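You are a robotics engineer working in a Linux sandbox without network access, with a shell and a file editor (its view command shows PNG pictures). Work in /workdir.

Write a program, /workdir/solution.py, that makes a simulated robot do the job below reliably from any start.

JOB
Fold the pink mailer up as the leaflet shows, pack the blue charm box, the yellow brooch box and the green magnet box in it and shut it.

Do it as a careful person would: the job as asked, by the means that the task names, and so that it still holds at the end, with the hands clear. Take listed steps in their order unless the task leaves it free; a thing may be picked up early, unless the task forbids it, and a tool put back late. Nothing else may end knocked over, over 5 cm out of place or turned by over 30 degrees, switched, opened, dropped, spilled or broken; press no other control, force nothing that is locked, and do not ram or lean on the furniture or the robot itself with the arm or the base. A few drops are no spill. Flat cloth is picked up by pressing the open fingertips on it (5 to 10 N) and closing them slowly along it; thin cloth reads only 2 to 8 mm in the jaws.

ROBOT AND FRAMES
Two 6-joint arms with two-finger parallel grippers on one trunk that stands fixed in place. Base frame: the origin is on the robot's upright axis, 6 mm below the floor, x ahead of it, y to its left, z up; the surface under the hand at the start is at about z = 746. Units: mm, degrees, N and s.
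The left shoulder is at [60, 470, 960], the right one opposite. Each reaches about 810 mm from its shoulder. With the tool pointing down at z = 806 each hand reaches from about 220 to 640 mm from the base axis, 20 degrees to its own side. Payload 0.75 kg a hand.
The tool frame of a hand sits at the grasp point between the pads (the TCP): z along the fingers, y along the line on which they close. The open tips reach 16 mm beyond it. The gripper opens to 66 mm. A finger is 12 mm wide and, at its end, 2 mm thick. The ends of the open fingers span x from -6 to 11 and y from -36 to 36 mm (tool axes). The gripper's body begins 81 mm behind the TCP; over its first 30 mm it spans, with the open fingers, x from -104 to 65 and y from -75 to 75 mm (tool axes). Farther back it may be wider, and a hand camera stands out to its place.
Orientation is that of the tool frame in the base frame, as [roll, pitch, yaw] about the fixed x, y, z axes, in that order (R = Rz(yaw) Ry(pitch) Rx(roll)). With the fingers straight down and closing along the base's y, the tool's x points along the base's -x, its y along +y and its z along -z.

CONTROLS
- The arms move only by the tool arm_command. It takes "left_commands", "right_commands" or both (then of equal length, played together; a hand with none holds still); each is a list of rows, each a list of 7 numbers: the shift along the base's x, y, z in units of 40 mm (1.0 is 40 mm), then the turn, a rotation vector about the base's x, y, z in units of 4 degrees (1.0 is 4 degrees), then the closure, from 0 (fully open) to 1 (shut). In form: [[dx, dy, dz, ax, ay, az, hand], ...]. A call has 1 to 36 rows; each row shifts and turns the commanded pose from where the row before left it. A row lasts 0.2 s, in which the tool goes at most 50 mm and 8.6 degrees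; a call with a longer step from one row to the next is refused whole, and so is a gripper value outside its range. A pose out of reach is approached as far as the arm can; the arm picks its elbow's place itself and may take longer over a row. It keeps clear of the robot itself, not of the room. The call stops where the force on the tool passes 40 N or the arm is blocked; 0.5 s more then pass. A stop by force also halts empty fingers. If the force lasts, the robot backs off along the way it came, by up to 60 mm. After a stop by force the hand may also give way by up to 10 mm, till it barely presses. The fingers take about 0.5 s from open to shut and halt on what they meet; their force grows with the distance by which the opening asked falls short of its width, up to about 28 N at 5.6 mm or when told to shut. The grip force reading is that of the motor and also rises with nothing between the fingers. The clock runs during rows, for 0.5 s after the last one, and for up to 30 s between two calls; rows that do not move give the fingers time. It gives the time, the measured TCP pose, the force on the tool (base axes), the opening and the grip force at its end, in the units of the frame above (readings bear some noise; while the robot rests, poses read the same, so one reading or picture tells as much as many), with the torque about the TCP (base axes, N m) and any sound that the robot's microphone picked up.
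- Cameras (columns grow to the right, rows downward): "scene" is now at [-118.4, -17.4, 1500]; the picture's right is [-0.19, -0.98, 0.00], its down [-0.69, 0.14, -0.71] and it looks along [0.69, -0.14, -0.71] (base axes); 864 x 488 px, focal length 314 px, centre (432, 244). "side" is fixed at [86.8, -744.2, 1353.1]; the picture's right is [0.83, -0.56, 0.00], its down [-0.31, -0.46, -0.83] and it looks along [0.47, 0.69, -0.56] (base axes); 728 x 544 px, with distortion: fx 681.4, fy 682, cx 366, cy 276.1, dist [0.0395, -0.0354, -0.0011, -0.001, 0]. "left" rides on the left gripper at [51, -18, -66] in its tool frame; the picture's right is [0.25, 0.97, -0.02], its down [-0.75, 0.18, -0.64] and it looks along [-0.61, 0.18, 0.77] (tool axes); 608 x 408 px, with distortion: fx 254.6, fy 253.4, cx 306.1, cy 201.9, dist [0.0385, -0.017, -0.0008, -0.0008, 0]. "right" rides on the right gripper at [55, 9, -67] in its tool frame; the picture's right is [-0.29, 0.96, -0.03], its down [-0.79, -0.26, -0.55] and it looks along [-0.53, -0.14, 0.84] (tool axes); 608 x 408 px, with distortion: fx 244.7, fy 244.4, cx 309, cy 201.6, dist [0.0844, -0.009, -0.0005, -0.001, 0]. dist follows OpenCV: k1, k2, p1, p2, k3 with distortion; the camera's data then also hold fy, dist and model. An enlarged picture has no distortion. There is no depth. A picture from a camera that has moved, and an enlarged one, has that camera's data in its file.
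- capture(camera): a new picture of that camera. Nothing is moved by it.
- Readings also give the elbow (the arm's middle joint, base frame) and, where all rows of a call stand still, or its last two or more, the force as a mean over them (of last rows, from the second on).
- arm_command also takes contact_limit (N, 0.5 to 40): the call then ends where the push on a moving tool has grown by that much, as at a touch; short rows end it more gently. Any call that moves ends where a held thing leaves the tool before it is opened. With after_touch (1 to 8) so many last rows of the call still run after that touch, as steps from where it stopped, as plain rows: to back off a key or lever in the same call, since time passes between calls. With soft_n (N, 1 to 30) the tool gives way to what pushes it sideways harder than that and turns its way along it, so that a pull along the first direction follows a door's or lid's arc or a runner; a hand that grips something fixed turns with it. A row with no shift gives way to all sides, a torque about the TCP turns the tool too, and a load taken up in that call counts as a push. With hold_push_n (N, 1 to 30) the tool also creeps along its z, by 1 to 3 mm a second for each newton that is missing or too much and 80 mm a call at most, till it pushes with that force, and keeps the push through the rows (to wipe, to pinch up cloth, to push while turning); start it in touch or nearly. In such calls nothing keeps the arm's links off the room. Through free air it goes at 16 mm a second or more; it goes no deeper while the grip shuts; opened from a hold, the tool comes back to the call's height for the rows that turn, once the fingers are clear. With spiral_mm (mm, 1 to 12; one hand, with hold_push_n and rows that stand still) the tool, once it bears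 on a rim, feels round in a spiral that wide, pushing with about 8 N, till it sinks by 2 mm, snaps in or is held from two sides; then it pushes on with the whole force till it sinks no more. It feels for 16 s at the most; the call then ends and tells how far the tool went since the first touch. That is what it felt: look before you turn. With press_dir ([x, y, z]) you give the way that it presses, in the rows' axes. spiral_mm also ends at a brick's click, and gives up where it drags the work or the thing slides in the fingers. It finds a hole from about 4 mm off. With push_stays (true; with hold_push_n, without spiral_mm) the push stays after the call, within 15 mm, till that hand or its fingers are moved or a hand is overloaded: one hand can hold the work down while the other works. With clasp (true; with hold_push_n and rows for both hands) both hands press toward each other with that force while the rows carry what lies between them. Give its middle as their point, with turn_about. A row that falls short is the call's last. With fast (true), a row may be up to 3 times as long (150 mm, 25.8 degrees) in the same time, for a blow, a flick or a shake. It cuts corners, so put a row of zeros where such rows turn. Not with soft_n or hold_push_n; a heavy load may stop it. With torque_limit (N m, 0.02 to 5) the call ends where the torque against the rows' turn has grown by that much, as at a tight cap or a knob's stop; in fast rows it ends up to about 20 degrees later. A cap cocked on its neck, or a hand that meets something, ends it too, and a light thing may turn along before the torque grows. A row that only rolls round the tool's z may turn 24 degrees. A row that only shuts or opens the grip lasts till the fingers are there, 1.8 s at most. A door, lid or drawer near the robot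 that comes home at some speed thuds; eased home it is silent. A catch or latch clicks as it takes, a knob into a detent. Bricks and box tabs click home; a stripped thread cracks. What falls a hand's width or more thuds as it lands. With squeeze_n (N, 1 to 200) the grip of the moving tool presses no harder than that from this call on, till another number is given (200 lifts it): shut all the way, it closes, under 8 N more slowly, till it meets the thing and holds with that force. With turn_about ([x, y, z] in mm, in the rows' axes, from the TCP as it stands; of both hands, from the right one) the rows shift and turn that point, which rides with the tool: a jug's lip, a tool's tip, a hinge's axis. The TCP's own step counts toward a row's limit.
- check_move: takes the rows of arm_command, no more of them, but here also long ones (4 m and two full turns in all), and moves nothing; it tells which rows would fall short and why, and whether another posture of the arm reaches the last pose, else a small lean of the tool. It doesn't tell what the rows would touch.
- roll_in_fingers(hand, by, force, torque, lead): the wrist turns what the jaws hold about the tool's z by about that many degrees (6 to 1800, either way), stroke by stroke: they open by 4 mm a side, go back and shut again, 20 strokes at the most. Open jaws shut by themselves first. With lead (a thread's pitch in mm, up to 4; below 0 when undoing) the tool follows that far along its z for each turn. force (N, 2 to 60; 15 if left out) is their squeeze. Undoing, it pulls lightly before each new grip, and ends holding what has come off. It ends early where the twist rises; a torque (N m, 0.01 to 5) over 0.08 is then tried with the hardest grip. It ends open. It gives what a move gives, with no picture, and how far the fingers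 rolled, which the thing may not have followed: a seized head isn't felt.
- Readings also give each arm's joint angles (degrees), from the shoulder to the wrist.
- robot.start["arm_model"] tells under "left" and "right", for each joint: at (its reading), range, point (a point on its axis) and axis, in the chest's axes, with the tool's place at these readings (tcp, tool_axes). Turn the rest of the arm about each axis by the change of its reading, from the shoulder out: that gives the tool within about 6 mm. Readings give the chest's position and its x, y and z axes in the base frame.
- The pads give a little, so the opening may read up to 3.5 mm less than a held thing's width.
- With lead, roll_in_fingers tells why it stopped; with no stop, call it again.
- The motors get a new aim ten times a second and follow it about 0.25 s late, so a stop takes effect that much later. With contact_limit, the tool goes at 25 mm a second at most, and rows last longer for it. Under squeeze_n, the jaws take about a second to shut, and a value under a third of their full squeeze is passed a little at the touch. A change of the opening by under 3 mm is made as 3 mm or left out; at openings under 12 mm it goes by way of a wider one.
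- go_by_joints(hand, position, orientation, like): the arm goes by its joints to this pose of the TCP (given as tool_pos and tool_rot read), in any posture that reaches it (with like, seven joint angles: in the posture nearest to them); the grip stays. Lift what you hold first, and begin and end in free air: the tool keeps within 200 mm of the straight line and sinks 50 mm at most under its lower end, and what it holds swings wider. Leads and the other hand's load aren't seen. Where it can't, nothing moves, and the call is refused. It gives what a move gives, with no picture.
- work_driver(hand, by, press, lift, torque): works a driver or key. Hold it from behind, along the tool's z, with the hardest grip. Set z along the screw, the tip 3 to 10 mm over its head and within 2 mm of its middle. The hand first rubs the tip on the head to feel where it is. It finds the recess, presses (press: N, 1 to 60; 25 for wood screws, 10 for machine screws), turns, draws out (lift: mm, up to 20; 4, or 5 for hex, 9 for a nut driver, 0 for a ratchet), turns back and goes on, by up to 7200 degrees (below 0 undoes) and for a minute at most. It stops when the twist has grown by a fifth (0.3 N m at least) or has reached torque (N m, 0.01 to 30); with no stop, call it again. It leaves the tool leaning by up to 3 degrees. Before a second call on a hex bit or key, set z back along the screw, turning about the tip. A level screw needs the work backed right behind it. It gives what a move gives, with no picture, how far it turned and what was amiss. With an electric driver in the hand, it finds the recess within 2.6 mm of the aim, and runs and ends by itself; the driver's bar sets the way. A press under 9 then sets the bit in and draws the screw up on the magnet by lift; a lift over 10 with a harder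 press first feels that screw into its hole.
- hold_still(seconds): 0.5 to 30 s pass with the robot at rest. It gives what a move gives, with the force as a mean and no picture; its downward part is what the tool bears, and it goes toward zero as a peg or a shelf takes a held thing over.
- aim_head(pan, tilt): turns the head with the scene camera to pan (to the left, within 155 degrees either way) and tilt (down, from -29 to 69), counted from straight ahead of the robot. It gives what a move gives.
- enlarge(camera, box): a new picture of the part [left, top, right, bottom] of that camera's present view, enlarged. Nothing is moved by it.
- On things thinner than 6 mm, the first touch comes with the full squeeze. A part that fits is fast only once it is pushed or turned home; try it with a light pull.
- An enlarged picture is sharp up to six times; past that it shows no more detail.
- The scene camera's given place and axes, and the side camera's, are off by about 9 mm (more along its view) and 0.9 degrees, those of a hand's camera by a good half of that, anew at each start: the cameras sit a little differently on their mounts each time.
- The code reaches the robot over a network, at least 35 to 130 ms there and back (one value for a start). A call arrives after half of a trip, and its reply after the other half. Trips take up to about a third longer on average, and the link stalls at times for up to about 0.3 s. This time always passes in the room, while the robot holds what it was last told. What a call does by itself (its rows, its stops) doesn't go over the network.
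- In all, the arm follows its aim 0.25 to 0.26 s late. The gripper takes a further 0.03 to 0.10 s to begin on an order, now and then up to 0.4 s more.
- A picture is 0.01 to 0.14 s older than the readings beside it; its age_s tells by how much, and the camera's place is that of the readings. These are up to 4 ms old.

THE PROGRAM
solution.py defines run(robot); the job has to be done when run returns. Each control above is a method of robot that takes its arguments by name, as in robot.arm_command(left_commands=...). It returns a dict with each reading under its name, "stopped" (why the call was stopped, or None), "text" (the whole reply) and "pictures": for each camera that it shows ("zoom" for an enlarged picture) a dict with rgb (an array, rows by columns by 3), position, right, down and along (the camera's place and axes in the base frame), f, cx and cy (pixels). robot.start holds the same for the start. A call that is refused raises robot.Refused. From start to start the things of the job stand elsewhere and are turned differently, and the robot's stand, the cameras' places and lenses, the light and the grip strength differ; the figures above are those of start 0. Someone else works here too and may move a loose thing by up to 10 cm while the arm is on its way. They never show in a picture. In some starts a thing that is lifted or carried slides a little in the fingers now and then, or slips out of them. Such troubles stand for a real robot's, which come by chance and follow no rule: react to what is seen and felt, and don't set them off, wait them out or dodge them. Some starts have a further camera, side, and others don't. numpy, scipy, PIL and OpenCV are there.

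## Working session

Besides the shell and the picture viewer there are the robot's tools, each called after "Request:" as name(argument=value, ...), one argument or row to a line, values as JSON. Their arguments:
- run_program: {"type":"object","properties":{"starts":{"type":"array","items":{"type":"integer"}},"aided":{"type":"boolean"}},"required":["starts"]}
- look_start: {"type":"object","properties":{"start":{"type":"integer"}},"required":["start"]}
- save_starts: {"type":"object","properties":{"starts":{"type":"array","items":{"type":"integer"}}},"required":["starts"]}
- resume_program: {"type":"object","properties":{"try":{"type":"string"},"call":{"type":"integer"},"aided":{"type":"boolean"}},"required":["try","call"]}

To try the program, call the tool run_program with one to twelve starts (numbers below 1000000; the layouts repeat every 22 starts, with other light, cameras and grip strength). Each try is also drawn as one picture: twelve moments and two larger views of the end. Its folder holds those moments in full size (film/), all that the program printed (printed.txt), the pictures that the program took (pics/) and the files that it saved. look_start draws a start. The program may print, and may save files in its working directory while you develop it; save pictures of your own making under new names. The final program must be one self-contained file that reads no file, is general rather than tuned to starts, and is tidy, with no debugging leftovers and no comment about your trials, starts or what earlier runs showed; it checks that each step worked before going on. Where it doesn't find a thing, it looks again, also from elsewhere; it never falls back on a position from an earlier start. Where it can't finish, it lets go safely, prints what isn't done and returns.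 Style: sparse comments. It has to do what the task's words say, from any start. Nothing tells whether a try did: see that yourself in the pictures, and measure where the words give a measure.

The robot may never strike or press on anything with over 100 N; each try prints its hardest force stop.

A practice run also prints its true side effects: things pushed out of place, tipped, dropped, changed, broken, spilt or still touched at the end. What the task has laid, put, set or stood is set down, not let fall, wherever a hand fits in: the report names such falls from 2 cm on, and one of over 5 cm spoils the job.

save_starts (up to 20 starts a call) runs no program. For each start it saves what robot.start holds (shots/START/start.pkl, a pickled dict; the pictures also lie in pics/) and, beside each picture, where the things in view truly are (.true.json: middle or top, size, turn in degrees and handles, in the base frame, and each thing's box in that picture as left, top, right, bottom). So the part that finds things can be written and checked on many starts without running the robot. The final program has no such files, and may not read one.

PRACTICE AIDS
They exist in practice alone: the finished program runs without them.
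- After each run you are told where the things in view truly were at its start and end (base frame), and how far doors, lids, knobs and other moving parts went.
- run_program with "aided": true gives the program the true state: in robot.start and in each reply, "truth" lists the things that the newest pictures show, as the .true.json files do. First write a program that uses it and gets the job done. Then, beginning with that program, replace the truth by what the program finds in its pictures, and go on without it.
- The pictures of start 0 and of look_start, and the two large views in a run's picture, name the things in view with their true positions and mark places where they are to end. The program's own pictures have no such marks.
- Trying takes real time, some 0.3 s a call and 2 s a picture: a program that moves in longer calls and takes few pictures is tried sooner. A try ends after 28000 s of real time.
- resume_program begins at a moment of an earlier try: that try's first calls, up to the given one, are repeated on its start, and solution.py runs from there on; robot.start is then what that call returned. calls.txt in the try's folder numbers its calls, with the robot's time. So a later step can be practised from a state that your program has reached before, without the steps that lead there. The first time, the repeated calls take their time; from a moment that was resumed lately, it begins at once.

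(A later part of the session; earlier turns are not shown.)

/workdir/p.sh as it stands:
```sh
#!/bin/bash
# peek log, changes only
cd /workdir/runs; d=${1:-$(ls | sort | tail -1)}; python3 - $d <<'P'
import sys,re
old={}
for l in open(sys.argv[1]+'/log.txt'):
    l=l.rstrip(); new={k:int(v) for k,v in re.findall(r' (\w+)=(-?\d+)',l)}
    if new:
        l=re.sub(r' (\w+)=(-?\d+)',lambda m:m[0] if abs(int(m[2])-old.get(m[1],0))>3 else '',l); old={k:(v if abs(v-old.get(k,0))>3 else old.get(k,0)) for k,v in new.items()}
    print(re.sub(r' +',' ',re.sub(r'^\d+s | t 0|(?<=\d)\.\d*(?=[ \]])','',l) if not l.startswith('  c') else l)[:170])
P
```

```bash
cd /workdir && ./p.sh
```

```text
> raise the left outer wall
 place left side 271 [ 435 -205 0] -156.0
 c336 951s/14 (420,-220) y-167 lid=-49 Li=19 Lw=5 Rw=7 ag 0.81 0.94 ERR [ 3.1 -0.2] [Lw is 1]
 plan r 0@-180 0@-180 0@-180 0@-180 0@-180 0@-180 0@-180
met (418,-220) y-166 t 1 w 2 [0 0 4] L [-74 589 230 ] [8 0 1]
there (434,-206) y-156 t 1 w 2 [-11 -6 1] L [-74 589 230 ] [8 0 1]
set (434,-206) y-156 t 1 w 2 [-11 -6 1] L [-74 589 230 ] [8 0 1]
back (434,-206) y-156 t 1 w 2 [-11 -7 1] L [-74 589 230 ] [8 0 2]
 c352 971s/47 (438,-205) y-156 ERR [ 2.9 -0.3]
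 place left side 238 [ 437 -205 0 ] -156.25
> raise the left outer wall
 plan l 72@114 72@114 72@114 72@114
 hold 17 [ 4 -7 27] [-1 0 -1]
 c359 987s/70 (438,-204) y-156 Lfe=87 ERR [2.9 0.7] [Rt is 95] [Ri is 85]
> raise the left outer wall
HOLD LOST
 c363 997s/84 (435,-200) y-156 Lt=-5 [Lt is 1] [Li is 15]
> raise the left outer wall
 plan l 66@114 66@114 66@114 66@114
 hold 19 [ 1 -1 24] [-1 -0 -0]
 c370 1010s/103 (435,-200) y-155 [Rt is 95] [Ri is 85]
> raise the left outer wall
HOLD LOST
 c374 1020s/118 (434,-195) y-156 Li=23 ERR [2. 0.1] [Lt is 1] [Li is 15]
> raise the left outer wall
 plan l 66@114 66@114 66@114 66@114
 hold 17 [ 0 -1 27] [-1 1 -1]
 c381 1034s/137 (433,-194) y-156 ERR [2.5 0.1] [Rt is 95] [Ri is 85]
> raise the left outer wall
HOLD LOST
 c385 1044s/151 (432,-189) y-155 [Lt is 0] [Li is 15]
> raise the left outer wall
 plan l 66@115 66@115 66@115 66@115
 hold 20 [ 2 -2 23] [-0 -0 -0]
 c392 1058s/171 (433,-188) y-155 [Rt is 95] [Ri is 85]
> raise the left outer wall
HOLD LOST
 c396 1068s/184 (431,-183) y-155 [Lt is 0] [Li is 15]
> raise the left outer wall
 plan l 66@115 66@115 66@115 66@115
 hold 21 [ 0 -1 24] [-2 -0 -0]
 c403 1081s/204 (430,-183) y-155 [Rt is 95] [Ri is 85]
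> raise the left outer wall
HOLD LOST
 c407 1091s/218 (429,-177) y-154 [Li is 14]
> raise the left outer wall
 plan l 66@116 66@116 66@116 66@116
 hold 20 [ 0 0 26] [-1 0 -0]
 c414 1105s/237 (429,-176) y-154 [Rt is 95] [Ri is 85]
> raise the left outer wall
HOLD LOST
 c418 1114s/250 (427,-171) y-154 tuck=-4 [tuck is 0] [Li is 14]
> raise the left outer wall
 plan l 66@116 66@116 66@116 66@116
 hold 17 [ 3 -7 26] [-0 1 -0]
 c426 1130s/273 (427,-170) y-154 [Rt is 95] [Ri is 85]
> raise the left outer wall
 plan r 43@-56 43@-56 43@-56 5@22 30@106 21@102 17@-46
met (425,-170) y-153 Lo=6 Lt=8 Li=31 Rt=95 Ri=85 t 1 w 2 [-13 2 3] L [ 0 0 -0] [ 3 -5 26]
there (426,-170) y-153 Lo=44 t 2 w 1 [ 9 4 -4] L [ 0 0 -0 ] [ 1 -5 28]
there (426,-171) y-153 t 2 w 1 [-10 -11 -1] L [ 0 0 -0 ] [ 1 -1 27]
set (426,-171) y-153 t 2 w 1 [-10 -11 -1] L [ 0 0 -0 ] [ 1 -1 27]
back (426,-171) y-153 Lo=51 Lt=2 Li=18 t 2 w 1 [-15 -2 -1] L [ 0 0 -0] [ 2 -2 28]
 c443 1160s/348 (428,-170) y-154 Lfe=87 Li=10 Rw=3 ERR [2. 0.9] [Rt is 95] [Ri is 85]
> roll the left inner wall in
 plan r 55@-64 50@-64 28@-64 10@-64 6@116 6@116 5@116 3@116
roll (426,-170) y-153 Lt=4 Li=21 Rt=95 Ri=85 t 1 w 65 [14 0 -5] L [0 0 0] [ 3 -4 27]
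roll (426,-170) y-153 Lt=37 Li=39 t 1 w 65 [13 2 -1] L [0 0 0] [ 3 -7 28]
roll (426,-170) y-153 Lt=90 t 1 w 50 [-8 -5 3] L [0 0 0] [ 4 -7 25]
roll (426,-170) y-153 Lt=99 t 1 w 44 [-8 -5 3] L [0 0 0] [ 3 -8 25]
roll (425,-169) y-153 Li=61 w 23 [9 6 6] L [ 0 0 -0] [ 3 -5 25]
roll (425,-169) y-153 Lt=86 Li=80 w 18 [ 8 8 -3] L [ 0 0 -0] [ 3 -5 28]
pinched (425,-169) y-153 w 18 [ 9 8 -2] L [ 0 0 -0] [ 3 -4 27]
 ! 128 ['heard: click, click']
 c464 1192s/428 (426,-169) y-154 [Rt is 95] [Ri is 85]
> fold the left lid wing
 place lid's flaps 15 [ 430 -200 0] -144.0
 c468 1204s/448 (425,-166) y-153 [tuck is 0]
 plan r 0@-180 0@-180 0@-180 0@-180 0@-180 0@-180 0@-180
met (424,-165) y-153 Lt=81 Li=99 Rt=95 Ri=85 w 2 [-1 -1 3] L [-84 579 183 ] [8 0 2]
there (431,-200) y-144 w 2 [12 7 -4] L [-84 579 183 ] [9 0 0]
set (431,-200) y-144 w 2 [12 7 -4] L [-84 579 183 ] [9 0 0]
back (431,-200) y-144 w 2 [14 8 -3] L [-84 579 183 ] [9 0 1]
 c484 1223s/481 (432,-200) y-145 [tuck is 0]
 place lid's flaps -13 [ 432 -199 0 ] -144.5
> fold the left lid wing
 plan l 66@125 66@125 66@125 66@125
 hold 19 [ 5 -11 24] [-3 -0 -0]
 c492 1241s/504 (432,-200) y-145 ag 0.83 0.93 [Rt is 95] [Ri is 84]
> fold the left lid wing
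HOLD LOST
 c496 1251s/517 (429,-195) y-145 ERR [ 2.2 -1. ] [tuck is 0]
> fold the left lid wing
 plan l 66@125 66@125 66@125 66@125
 hold 18 [ 2 -7 23] [-2 -0 -0]
 c503 1265s/535 (429,-195) y-145 ERR [ 2.5 -0.9] [Rt is 95] [Ri is 84]
> fold the left lid wing
HOLD LOST
 c507 1275s/548 (427,-191) y-144
> fold the left lid wing
 plan l 66@126 66@126 66@126 66@126
 hold 19 [ 3 -2 27] [-1 -0 -0]
 c514 1289s/567 (427,-190) y-144 ERR [ 2.1 -0. ] [Rt is 95] [Ri is 84]
> fold the left lid wing
HOLD LOST
 c518 1299s/581 (424,-185) y-143 Rw=7
> fold the left lid wing
 plan l 66@127 66@127 66@127 66@127
 hold 19 [ 0 1 26] [-2 0 -0]
 c525 1313s/600 (424,-184) y-143 [Rt is 95] [Ri is 84]
> fold the left lid wing
HOLD LOST
 c529 1323s/613 (422,-181) y-143 lid=-53
> fold the left lid wing
 plan l 66@127 66@127 66@127 66@127
 hold 17 [ 1 -1 28] [-1 0 -0]
 c536 1337s/633 (423,-180) y-143 ERR [2.5 0.7] [Rt is 95] [Ri is 84]
> fold the left lid wing
HOLD LOST
 c540 1348s/646 (420,-176) y-143 ERR [ 2.4 -0. ]
> fold the left lid wing
 plan l 66@127 66@127 66@127 66@127
 hold 18 [ 3 -8 24] [-1 1 -0]
 c547 1362s/666 (420,-176) y-143 [Rt is 95] [Ri is 84]
> fold the left lid wing
HOLD LOST
 c551 1372s/680 (416,-172) y-143
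> fold the left lid wing
 plan l 66@127 66@127 66@127 66@127
 hold 18 [-1 1 28] [-1 1 -0]
 c559 1387s/702 (416,-171) y-143 ERR [2.4 0.3] [Rt is 95] [Ri is 84]
> fold the left lid wing
 plan r 55@-112 42@-112 28@-153 34@-169 46@-175 42@-174 34@-168 28@-146
met (414,-171) y-142 Rt=95 Ri=84 w 1 [-6 0 2] L [-0 0 -0] [ 0 2 28]
there (414,-171) y-142 Lt=81 Li=100 Lw=45 w 1 [-2 -3 -4] L [ 0 -0 -0] [ 0 0 29]
there (414,-171) y-142 Lw=100 w 1 [7 4 0] L [ 0 -0 -0] [ 0 1 29]
there (415,-170) y-142 Lw=124 w 1 [0 0 3] L [ 0 -0 -0] [-1 0 28]
there (415,-170) y-142 tuck=-32 Lw=151 w 2 [0 0 4] L [ 0 -0 -0] [-2 0 28]
set (415,-170) y-142 w 2 [0 0 4] L [ 0 -0 -0] [-2 0 28]
back (415,-170) y-142 tuck=-16 Lw=125 w 2 [ 0 2 -6] L [ 0 -0 -0] [-1 0 28]
back (415,-170) y-142 Lw=112 w 1 [-3 0 -3] L [ 0 -0 -0] [ 0 0 27]
back (415,-170) y-142 Lw=92 w 1 [-9 -2 0] L [ 0 0 -0] [ 0 -2 27]
 c584 1432s/819 (416,-171) y-143 [Rt is 95] [Ri is 84]
> fold the right lid wing
 plan r 54@-174 54@-174:83[2/34 rail(139,-165,125)] 44@-174 28@-133 34@-117 42@-111 34@-117 28@-140
met (415,-170) y-142 Lt=81 Li=100 Rt=95 Ri=84 w 1 [ 0 -7 3] L [ 0 -0 -0 ] [-1 0 27]
there (415,-170) y-142 Rw=53 w 1 [ 0 1 -3] L [ 0 -0 0 ] [ 0 0 28]
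there (415,-170) y-142 Rw=112 w 1 [ 5 8 -2] L [ 0 -0 0 ] [-1 -1 28]
there (415,-170) y-142 Rw=126 w 1 [ 7 8 -3] L [ 0 -0 -0 ] [ 0 1 28]
there (415,-170) y-142 tuck=-36 Rw=153 w 2 [0 1 4] L [ 0 -0 0 ] [ 0 0 26]
set (415,-170) y-142 w 2 [0 1 4] L [ 0 -0 0 ] [ 0 0 26]
back (415,-170) y-142 tuck=-19 Rw=125 w 1 [-1 0 -8] L [ 0 -0 0 ] [ 0 0 29]
back (415,-170) y-142 Rw=104 w 1 [-4 -7 -1] L [ 0 -0 0 ] [ 0 0 28]
back (415,-170) y-142 Rw=94 w 1 [-4 -7 -2] L [ 0 -0 0 ] [ 0 0 28]
 c609 1482s/948 (416,-171) y-143 [Rt is 95] [Ri is 84]
> fold the tuck flap
 plan r 75@-106 75@-106 75@-106 43@-85 36@-42 60@-4 46@-16 36@-38
met (415,-170) y-142 Rt=95 Ri=84 w 1 [-5 -1 5] L [ 0 -0 -0 ] [ 0 0 26]
there (415,-170) y-142 tuck=24 w 2 [-7 -2 2] L [ 0 -0 -0 ] [ 0 1 28]
there (415,-170) y-142 tuck=82 w 2 [-10 -4 0] L [ 0 -0 -0 ] [ 0 0 28]
there (415,-170) y-142 tuck=104 w 2 [-10 -4 1] L [ 0 -0 -0 ] [ 0 0 28]
set (415,-170) y-142 w 2 [-10 -4 1] L [ 0 -0 -0 ] [ 0 0 28]
back (415,-170) y-142 tuck=63 w 1 [9 3 0] L [ 0 -0 -0 ] [ 0 0 28]
 c628 1522s/1052 (416,-171) y-142 [Rt is 95] [Ri is 84]
> shut the lid
 place shutting -1 [ 416 -170 0 ] -142.4
> shut the lid
 plan r 42@-120 42@-120:28 59@-125 73@-127 47@-122 22@-98 19@-15 17@-80
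tip (415,-170) y-142 lid=-6 Rt=95 Ri=84 w 0 [-6 -5 4] L [ 0 0 -0] [ 1 0 27]
tip (415,-170) y-142 lid=25 Rw=106 w 20 [-9 -6 -5] L [ 0 0 -0 ] [ 0 0 31]
tip (416,-169) y-142 w 66 [-8 -6 -3] L [ 0 0 -0] [ 0 0 29]
tip (416,-169) y-142 tuck=92 Lt=81 Li=100 w 59 [-11 -6 5] L [ 0 0 -0] [-1 -2 26]
 ! 307 ['stopped in row 7 (right hand): the held thing left the tool; the commanded pose is now the measured one']
 stop [-0.9, 1.3, 4] [0.0, -0.2, 5]
tip (417,-169) y-141 tuck=115 w 46 [0 0 5] L [1 1 0 ] [0 1 4]
 ! 310 ['stopped in row 9 (right hand): the force on the tool passed its limit at 40 N (the readings are from after the stop); the comman
 stop [-0.8, 3.7, 3] [6.8, 3.7, 9]
TROUBLE the right arm was stopped in row 9 (right hand): the force on the tool passed its limit at 40 N (the readings are from after the stop); the commanded pose is now 
 c648 1567s/1173 (424,-166) y-140 lid=8 tuck=65 Lw=88 Rw=90 [Rt is 95] [Ri is 84]
> shut the lid
 place shutting -28 [ 423 -165 0 ] -139.9
> shut the lid
 plan r 44@-110 73@-119 73@-119 37@-105 24@-82 23@-20 21@-71
tip (423,-164) y-139 lid=25 Rt=95 Ri=84 Rw=106 w 10 [-8 -9 -3] L [ 1 1 -0] [ 0 0 30]
tip (424,-164) y-139 w 65 [-6 -9 -1] L [ 1 1 -0] [ 1 -1 30]
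tip (424,-164) y-139 tuck=82 Lt=81 Li=100 w 62 [-12 -7 6] L [ 1 1 -0] [ 1 -1 29]
tip (424,-164) y-139 tuck=115 w 48 [-11 -8 6] L [ 1 1 -0] [ 1 0 29]
 ! 327 ['stopped in row 9 (right hand): the force on the tool passed its limit at 40 N (the readings are from after the stop); the comman
 stop [-2.8, 3.7, 1] [8.8, 3.3, 8]
TROUBLE the right arm was stopped in row 9 (right hand): the force on the tool passed its limit at 40 N (the readings are from after the stop); the commanded pose is now 
 travel short 15.2
 c665 1607s/1267 (432,-161) y-137 lid=8 tuck=66 Rw=90 [Rt is 95] [Ri is 84]
> shut the lid
 place shutting -29 [ 431 -160 0 ] -137.15
> shut the lid
 plan r 42@-115 73@-121 73@-121 35@-110 20@-87 19@-9 17@-75
tip (430,-160) y-136 lid=25 Rt=95 Ri=84 Rw=106 w 8 [-10 -9 -1] L [ 0 0 -0] [ 3 1 33]
tip (430,-160) y-136 w 65 [-8 -7 -3] L [ 0 0 -0] [ 1 0 32]
tip (431,-159) y-136 tuck=81 Lt=81 Li=100 w 62 [-12 -9 5] L [ 0 0 -0] [ 1 0 30]
 ! 342 ['stopped in row 8 (right hand): the held thing left the tool; the commanded pose is now the measured one']
 stop [-0.6, 1.0, 3] [1.4, -0.2, 6]
tip (431,-159) y-136 tuck=115 w 48 [1 0 6] L [ 1 0 -0] [0 1 3]
 ! 345 ['stopped in row 8 (right hand): the force on the tool passed its limit at 40 N (the readings are from after the stop); the comman
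 stop [0.7, -0.7, -0] [2.1, -0.9, 5]
TROUBLE the right arm was stopped in row 8 (right hand): the force on the tool passed its limit at 40 N (the readings are from after the stop); the commanded pose is now 
 travel short 16.25
 c683 1650s/1358 (440,-153) y-133 lid=8 tuck=67 Rw=90 ERR [ 2. -0.3] [Rt is 95] [Ri is 84]
Traceback (most recent call last):
 File "solution.py", line 2034, in run
 try: _run(robot)
 File "solution.py", line 2029, in run
 j.packed = True; j.work()
 File "solution.py", line 1874, in work
 raise Trouble(f"could not {step.name}")
<run_path>.Trouble: could not shut the lid
```

```bash
cd /workdir && sed -n 1,330p src/b_vis.py
```

```text
# ---------------------------------------------------------------- cameras

BOARD = 3.0
HALF_OUTLINE = [
    [(-119.5, 12), (-119.5, 90.5)], [(-117.4, 92), (-115.5, 118), (-101.6, 142.6), (-64, 142.6)],
    [(-58, 144), (-58, 157.8)], [(-53.9, 163), (-50.9, 224.3), (-41, 224.3)], [(-18, 224.3), (18, 224.3)],
    [(41, 224.3), (50.9, 224.3), (53.9, 163)], [(58, 157.8), (58, 144)],
    [(64, 142.6), (101.6, 142.6), (115.5, 118), (117.2, 95)],
    [(128, 101.8), (140.6, 116.4), (155.2, 127.8), (168.8, 136.2), (203.8, 136.2), (222.2, 84)],
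    [(232, 77.5), (268, 77.5)], [(286, 60), (286, 0)]]
HALF_SLOTS = [[(41, 89.1), (18, 89.1)], [(18, 84.7), (41, 84.7)],
              [(-18, 89.1), (-41, 89.1)], [(-41, 84.7), (-18, 84.7)]]


class View:
    """A picture with its camera's pose (frame) and lens."""

    def __init__(self, picture):
        self.rgb = np.asarray(picture["rgb"]).astype(np.float32)
        axes = np.column_stack([picture["right"], picture["down"], picture["along"]])
        self.told = (vec(*picture["position"]), Rotation.from_matrix(axes).as_matrix())
        self.frame = (self.told[0] - TABLE, self.told[1])
        self.focal = vec(picture["f"], picture.get("fy", picture["f"]))
        self.centre = vec(picture["cx"], picture["cy"]) - 0.5
        self.dist = vec(*picture.get("dist", np.zeros(5)))
        self.size = vec(*self.rgb.shape[1::-1])

    def project(self, points, frame=None):
        p, R = frame or self.frame
        local = (points - p) @ R
        xy = local[..., :2] / np.maximum(local[..., 2:], 1.0)
        if self.dist.any():
            k1, k2, p1, p2, _ = self.dist
            r2 = np.minimum((xy * xy).sum(-1, keepdims=True), 3)
            xy = xy * (1 + k1 * r2 + k2 * r2 * r2 + 2 * np.clip(xy @ [p2, p1], -0.1, 0.1)[..., None]) + r2 * [p2, p1]
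        return xy * self.focal + self.centre

    def inside(self, pixels, border=4):
        return ((pixels > border) & (pixels < self.size - 1 - border)).all(-1)

    def box(self, points):
        """The part of the picture to enlarge so that it holds these points."""
        pixels = self.project(np.asarray(points))
        size = self.size * np.clip((np.ptp(pixels, axis=0) / self.size).max(), 1 / 6, 1)
        corner = np.clip((pixels.min(0) + pixels.max(0) - size) / 2, 0, self.size - size)
        return [float(v) for v in (*corner, *corner + size)]

    def grid(self, corner, shape, step, height):
        """The pixels of a level grid whose rows run along x and whose columns run along y."""
        i, j = np.indices(shape)
        return self.project(np.dstack([corner[0] + i * step, corner[1] + j * step, 0 * i + height]))

    def plan(self, *grid):
        pixels = self.grid(*grid)
        return sample(self.rgb, pixels) * self.inside(pixels, 0)[..., None]


def sample(image, pixels):
    pixels = np.clip(pixels, -1e4, 1e4).astype(np.float32)
    return cv2.remap(image, pixels[..., 0], pixels[..., 1], cv2.INTER_LINEAR, borderMode=cv2.BORDER_REPLICATE)


def blur(image, sigma):
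    return cv2.GaussianBlur(image, (0, 0), sigma)


def pinkness(rgb):
    return np.log(rgb + 12) @ np.float32([1, -2, 1])


def robot_mask(rgb, size, grow):
    """Where the black robot shows."""
    level = blur(rgb, 1).max(axis=2)
    dark = np.uint8(level < 0.42 * np.percentile(level, 75))
    dark = cv2.morphologyEx(dark, cv2.MORPH_OPEN, np.ones((size, size)))
    return cv2.dilate(dark, np.ones((grow, grow)))


def nudged(frame, x):
    return frame[0] + x[:3], turn(x[3:6]) @ frame[1]


def find_steps(image, pixels, normals, span, dark_bias=False):
    """The strongest fall of the image along each normal: its place and its size."""
    s = np.arange(-span, span + 0.1, 0.5)
    profile = sample(image, pixels[:, None] + normals[:, None] * s[:, None])
    fall = np.zeros_like(profile)
    fall[:, 2:-2] = profile[:, :-4] - profile[:, 4:]
    merit = fall * (1 - 0.4 * np.abs(s) / span)
    if dark_bias:
        merit /= (np.roll(profile, -4, axis=1) + 10) ** 1.5
    best = merit.argmax(axis=1)
    size = fall[np.arange(len(best)), best]
    weight = np.clip(fall - 0.4 * size[:, None], 0, None) * (np.abs(s - s[best, None]) < 2.6)
    return pixels + normals * (weight @ s / (weight.sum(axis=1) + 1e-9))[:, None], size


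def edge_samples(lines):
    points, normals = [], []
    for line in lines:
        for a, b in zip(np.array(line), np.array(line[1:])):
            d, length = unit(b - a), np.linalg.norm(b - a)
            for t in np.linspace(2.5, length - 2.5, int(length / 3.5)):
                for s in (1, -1):
                    points.append([*(a + d * t) * [1, s], BOARD])
                    normals.append([-d[1], d[0] * s, 0])
    return np.array(points), np.array(normals)


def match_outline(view, frame, spans):
    """Refines the camera's pose in the frame of the flat blank. Also gives that pose's weight matrix."""
    chroma = blur(view.rgb, 0.5) @ np.float32([1, -2, 1])
    hidden = robot_mask(view.rgb, 9, 11)
    for span in spans:
        points, outward = edge_samples(HALF_OUTLINE + (HALF_SLOTS if span < 6 else []))
        pixels = view.project(points, frame)
        along = unit(view.project(points + np.cross(outward, Z), frame) - pixels)
        normals = along[:, ::-1] * [-1, 1]
        normals *= np.sign(((view.project(points + outward, frame) - pixels) * normals).sum(1))[:, None]
        found, size = find_steps(chroma, pixels, normals, span)
        use = view.inside(pixels) & (size > 7) & (sample(hidden, found[None])[0] == 0)
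        if use.sum() < 60:
            raise Trouble("too little of the blank is in view")

        def misses(x):
            off = view.project(points[use], nudged(frame, x)) - found[use]
            return np.r_[(off * normals[use]).sum(1), x[:3] * (0.3 if span > 8 else 0.01)]

        fit = least_squares(misses, np.zeros(6), loss="cauchy", f_scale=max(0.5, span / 8), max_nfev=25)
        frame = nudged(frame, fit.x)
    if np.mean(np.abs(fit.fun) < 0.7) < 0.75:
        raise Trouble("the blank's outline does not match")
    return frame, np.linalg.cholesky(fit.jac.T @ fit.jac + 1e-6 * np.eye(6)).T


def spot_blank(view):
    """Rough frame of the flat blank, by matching its shape to the pink on the table."""
    step, corner, reach = 6, vec(-200, -1000), 54
    rgb = view.plan(corner, (220, 300), step, BOARD)
    known = 1 - robot_mask(rgb + 1, 3, 3).astype(np.float32)
    known *= rgb.max(axis=2) > 0
    pink = pinkness(rgb) * known
    half = np.concatenate(HALF_OUTLINE)
    outline = np.r_[half, half[::-1] * [1, -1]]
    best = (-1, None, None)
    for yaw in range(-180, 180, 4):
        body = np.zeros((2 * reach + 1,) * 2, np.float32)
        cv2.fillPoly(body, [np.int32(np.round(outline @ rz(yaw)[:2, :2].T / step + reach))[:, ::-1].copy()], 1)
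        inner, outer = body - cv2.erode(body, np.ones((9, 9))), cv2.dilate(body, np.ones((9, 9))) - body
        seen = [cv2.filter2D(known, -1, k, borderType=cv2.BORDER_CONSTANT) for k in (inner, outer)]
        means = [cv2.filter2D(pink, -1, k, borderType=cv2.BORDER_CONSTANT) / (n + 1) for k, n in zip((inner, outer), seen)]
        score = (means[0] - means[1]) * seen[0] / inner.sum()
        if score.max() > best[0]:
            best = (score.max(), np.unravel_index(score.argmax(), score.shape), yaw)
    if best[0] < 0.06:
        raise Trouble("the flat mailer is not in view")
    return vec(*corner + step * np.array(best[1]), 0), rz(best[2])


def finger_corners(gap, side, length=42):
    """Corners of the end of one finger, from the point between the fingers' ends."""
    return np.array([[x, side * (gap / 2 + y), -back] for back in (0, length) for x, y in (
        (-5.2 - 0.367 * back, 0.5 + 0.103 * back), (5.2 + 0.2 * back, 0.5 + 0.103 * back),
        (5.2 + 0.2 * back, 2 + 0.438 * back), (-5.2 - 0.367 * back, 2 + 0.438 * back))])


def match_fingers(view, grey, told, gap):
    """The hand camera's pose on the gripper, from the outline of the open fingers."""
    x = np.zeros(6)
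    for span in (36, 24, 12, 6, 4, 3):
        points, found, normals = [], [], []
        for side in (1, -1):
            corners = finger_corners(gap, side)
            pixels = view.project(corners, nudged(told, x))
            hull = cv2.convexHull(np.float32(pixels), returnPoints=False)[:, 0]
            for a, b in zip(hull, np.roll(hull, 1)):
                length = np.linalg.norm(pixels[a] - pixels[b])
                if min(a, b) > 3 or length < 6:
                    continue
                t = np.linspace(2.5 / length, 1 - 2.5 / length, max(8, int(length / 5)))[:, None]
                edge = corners[a] + (corners[b] - corners[a]) * t
                normal = unit(pixels[b] - pixels[a])[::-1] * [1, -1]
                normal = np.tile(normal * np.sign(normal @ (pixels.mean(0) - pixels[a])), (len(t), 1))
                at, size = find_steps(grey, view.project(edge, nudged(told, x)), normal, span, True)
                for store, values in ((points, edge), (found, at), (normals, normal)):
                    store.extend(values[size > 8])

        def misses(x):
            off = view.project(np.array(points), nudged(told, x)) - found
            return np.r_[(off * normals).sum(1), x * vec(1, 1, 1, 12, 12, 12) * span / 24]

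        fit = least_squares(misses, x, loss="soft_l1", f_scale=span / 6)
        x = fit.x
    if np.median(np.abs(fit.fun)) > 0.6:
        raise Trouble("the fingers are not where the hand camera should see them")
    return nudged(told, x)


class Head:
    """The scene camera, with its mounting error taken out."""

    def __init__(self, robot):
        self.robot = robot
        self.error = (np.zeros(3), np.eye(3))
        self.wide = View(robot.start["pictures"]["scene"])

    def corrected(self, picture):
        view = View(picture)
        view.frame = compose(view.frame, self.error)
        return view

    def face(self, point):
        d = point - self.wide.frame[0]
        self.robot.aim_head(pan=float(bearing(d[1], d[0])), tilt=float(min(68, bearing(-d[2], np.hypot(*d[:2])))))
        return self.look()

    def look(self):
        self.wide = self.corrected(self.robot.capture(camera="scene")["pictures"]["scene"])
        return self.wide

    def zoom(self, points):
        return self.corrected(self.robot.enlarge(camera="scene", box=self.wide.box(points))["pictures"]["zoom"])

    def find_blank(self, calibrate=False):
        """The frame of the flat blank: x towards its lid, y to its left."""
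        blank = spot_blank(self.look())
        view = self.zoom(apply(blank, [(-150, 160, 0), (-150, -160, 0), (320, 100, 0), (320, -100, 0),
                                       (-80, 255, 0), (80, 255, 0), (-80, -255, 0), (80, -255, 0)]))
        camera, _ = match_outline(view, compose(invert(blank), view.frame), (30, 20, 12, 8, 5, 4))
        p, R = compose(view.frame, invert(camera))
        blank = (p * [1, 1, 0], rz(bearing(R[1, 0], R[0, 0])))
        if calibrate:
            change = compose(invert(view.frame), compose(blank, camera))
            self.error = compose(self.error, change)
            self.wide.frame = compose(self.wide.frame, change)
        return blank


def hand_view(arm):
    view = View(arm.robot.capture(camera=arm.name)["pictures"][arm.name])
    view.frame = compose(arm.pose, arm.mount)
    return view


def hand_zoom(arm, points):
    """An enlarged view of these points from a calibrated hand's camera."""
    arm.wide.frame = compose(arm.pose, arm.mount)
    view = View(arm.robot.enlarge(camera=arm.name, box=arm.wide.box(points))["pictures"]["zoom"])
    view.frame = arm.wide.frame
    return view


def survey_poses(arm, blank):
    """Poses in reach, in varied postures, from which the hand camera sees the blank."""
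    rng = np.random.default_rng(0)
    options = []
    for _ in range(4000):
        R = turn(vec(*rng.uniform(-45, 45, 2), 0)) @ rz(rng.uniform(-180, 180)) @ DOWN
        sight = R @ unit(vec(-0.25, 0, 1))
        distance = rng.uniform(130, 380)
        p = apply(blank, vec(30, -20 * arm.side, 0)) - sight * distance
        q = arm.inverse(p, R)
        if (sight[2] < -0.5 and R[2, 2] < -0.6 and p[2] > 110 and 270 < p[0] < 520 and joint_margin(q) > 6
                and q[4] > 25 and abs(q[5]) < 130):
            options.append((distance, q))
    options = [q for _, q in sorted(options, key=lambda o: o[0])[:max(40, len(options) // 3)]]
    chosen = options[:1]
    while 0 < len(chosen) < 9:
        chosen.append(max(options, key=lambda q: np.linalg.norm((q - chosen) * [1, 1, 1, 1, 1, 0.4], axis=1).min()))
    route = [arm.goal]
    while chosen:
        route.append(chosen.pop(int(np.abs(chosen - route[-1]).max(axis=1).argmin())))
    return route[1:]


def survey(arm, blank):
    shots = []
    for q in survey_poses(arm, blank):
        arm.swing(*arm.forward(q), OPEN, q)
        view = View(arm.robot.capture(camera=arm.name)["pictures"][arm.name])
        shots.append((view, arm.joints, compose(invert(compose(arm.reading, (TIP, np.eye(3)))), view.told)))
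    return shots


def calibrate_arm(arm, blank, shots):
    """Finds the joints' zero errors and the arm's place from hand-camera views of the blank."""
    if len(shots) < 5:
        raise Trouble(f"the {arm.name} hand cannot look at the blank")
    told = (np.mean([s[2][0] for s in shots], axis=0),
            Rotation.from_matrix([s[2][1] for s in shots]).mean().as_matrix())
    grey = blur(np.mean([s[0].rgb.mean(axis=2) for s in shots], axis=0), 0.5)
    arm.wide = shots[0][0]
    arm.mount = mount = match_fingers(arm.wide, grey, told, arm.width)
    spread = vec(20, 20, 20, 1, 1, 3, 2, 2, 2, 8, 5, 5, 0.15, 0.15, 0.15, 0.3, 0.3, 0.3)

    def camera(q):
        return compose(invert(blank), compose(arm.forward(q), arm.mount))

    def misses(x):
        arm.base, arm.zeros = (x[:3] - turn(x[3:6]) @ TABLE, turn(x[3:6])), x[6:12]
        arm.mount = compose((x[12:15], turn(x[15:])), mount)
        out = [x / spread * 0.5]
        for q, (p, R), weight in seen:
            at = camera(q)
            out.append(weight @ np.r_[at[0] - p, rotvec(at[1] @ R.T)])
        return np.concatenate(out)

    x, matched = np.zeros(18), {}
    for _ in range(3):
        for i, (view, q, _) in enumerate(shots):
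            try:
                if i not in matched:
                    frame, weight = match_outline(view, camera(q), (45, 30, 18, 10, 5, 4))
                    cov = np.linalg.inv(weight.T @ weight) / 4 + np.diag([0.3] * 3 + [0.01] * 3)
                    matched[i] = (q, frame, np.linalg.cholesky(np.linalg.inv(cov)).T)
            except Trouble:
                continue
        seen = list(matched.values())
        x = least_squares(misses, x, loss="soft_l1").x
        errors = np.linalg.norm(misses(x)[18:].reshape(-1, 6), axis=1)
        matched = {i: matched[i] for i, error in zip(matched, errors) if error < 4}
        if len(matched) == len(shots):
            break
    log("cal", arm.name, len(matched), errors, x)
    if len(matched) < 5:
        raise Trouble(f"the {arm.name} hand's views of the blank do not agree")
```

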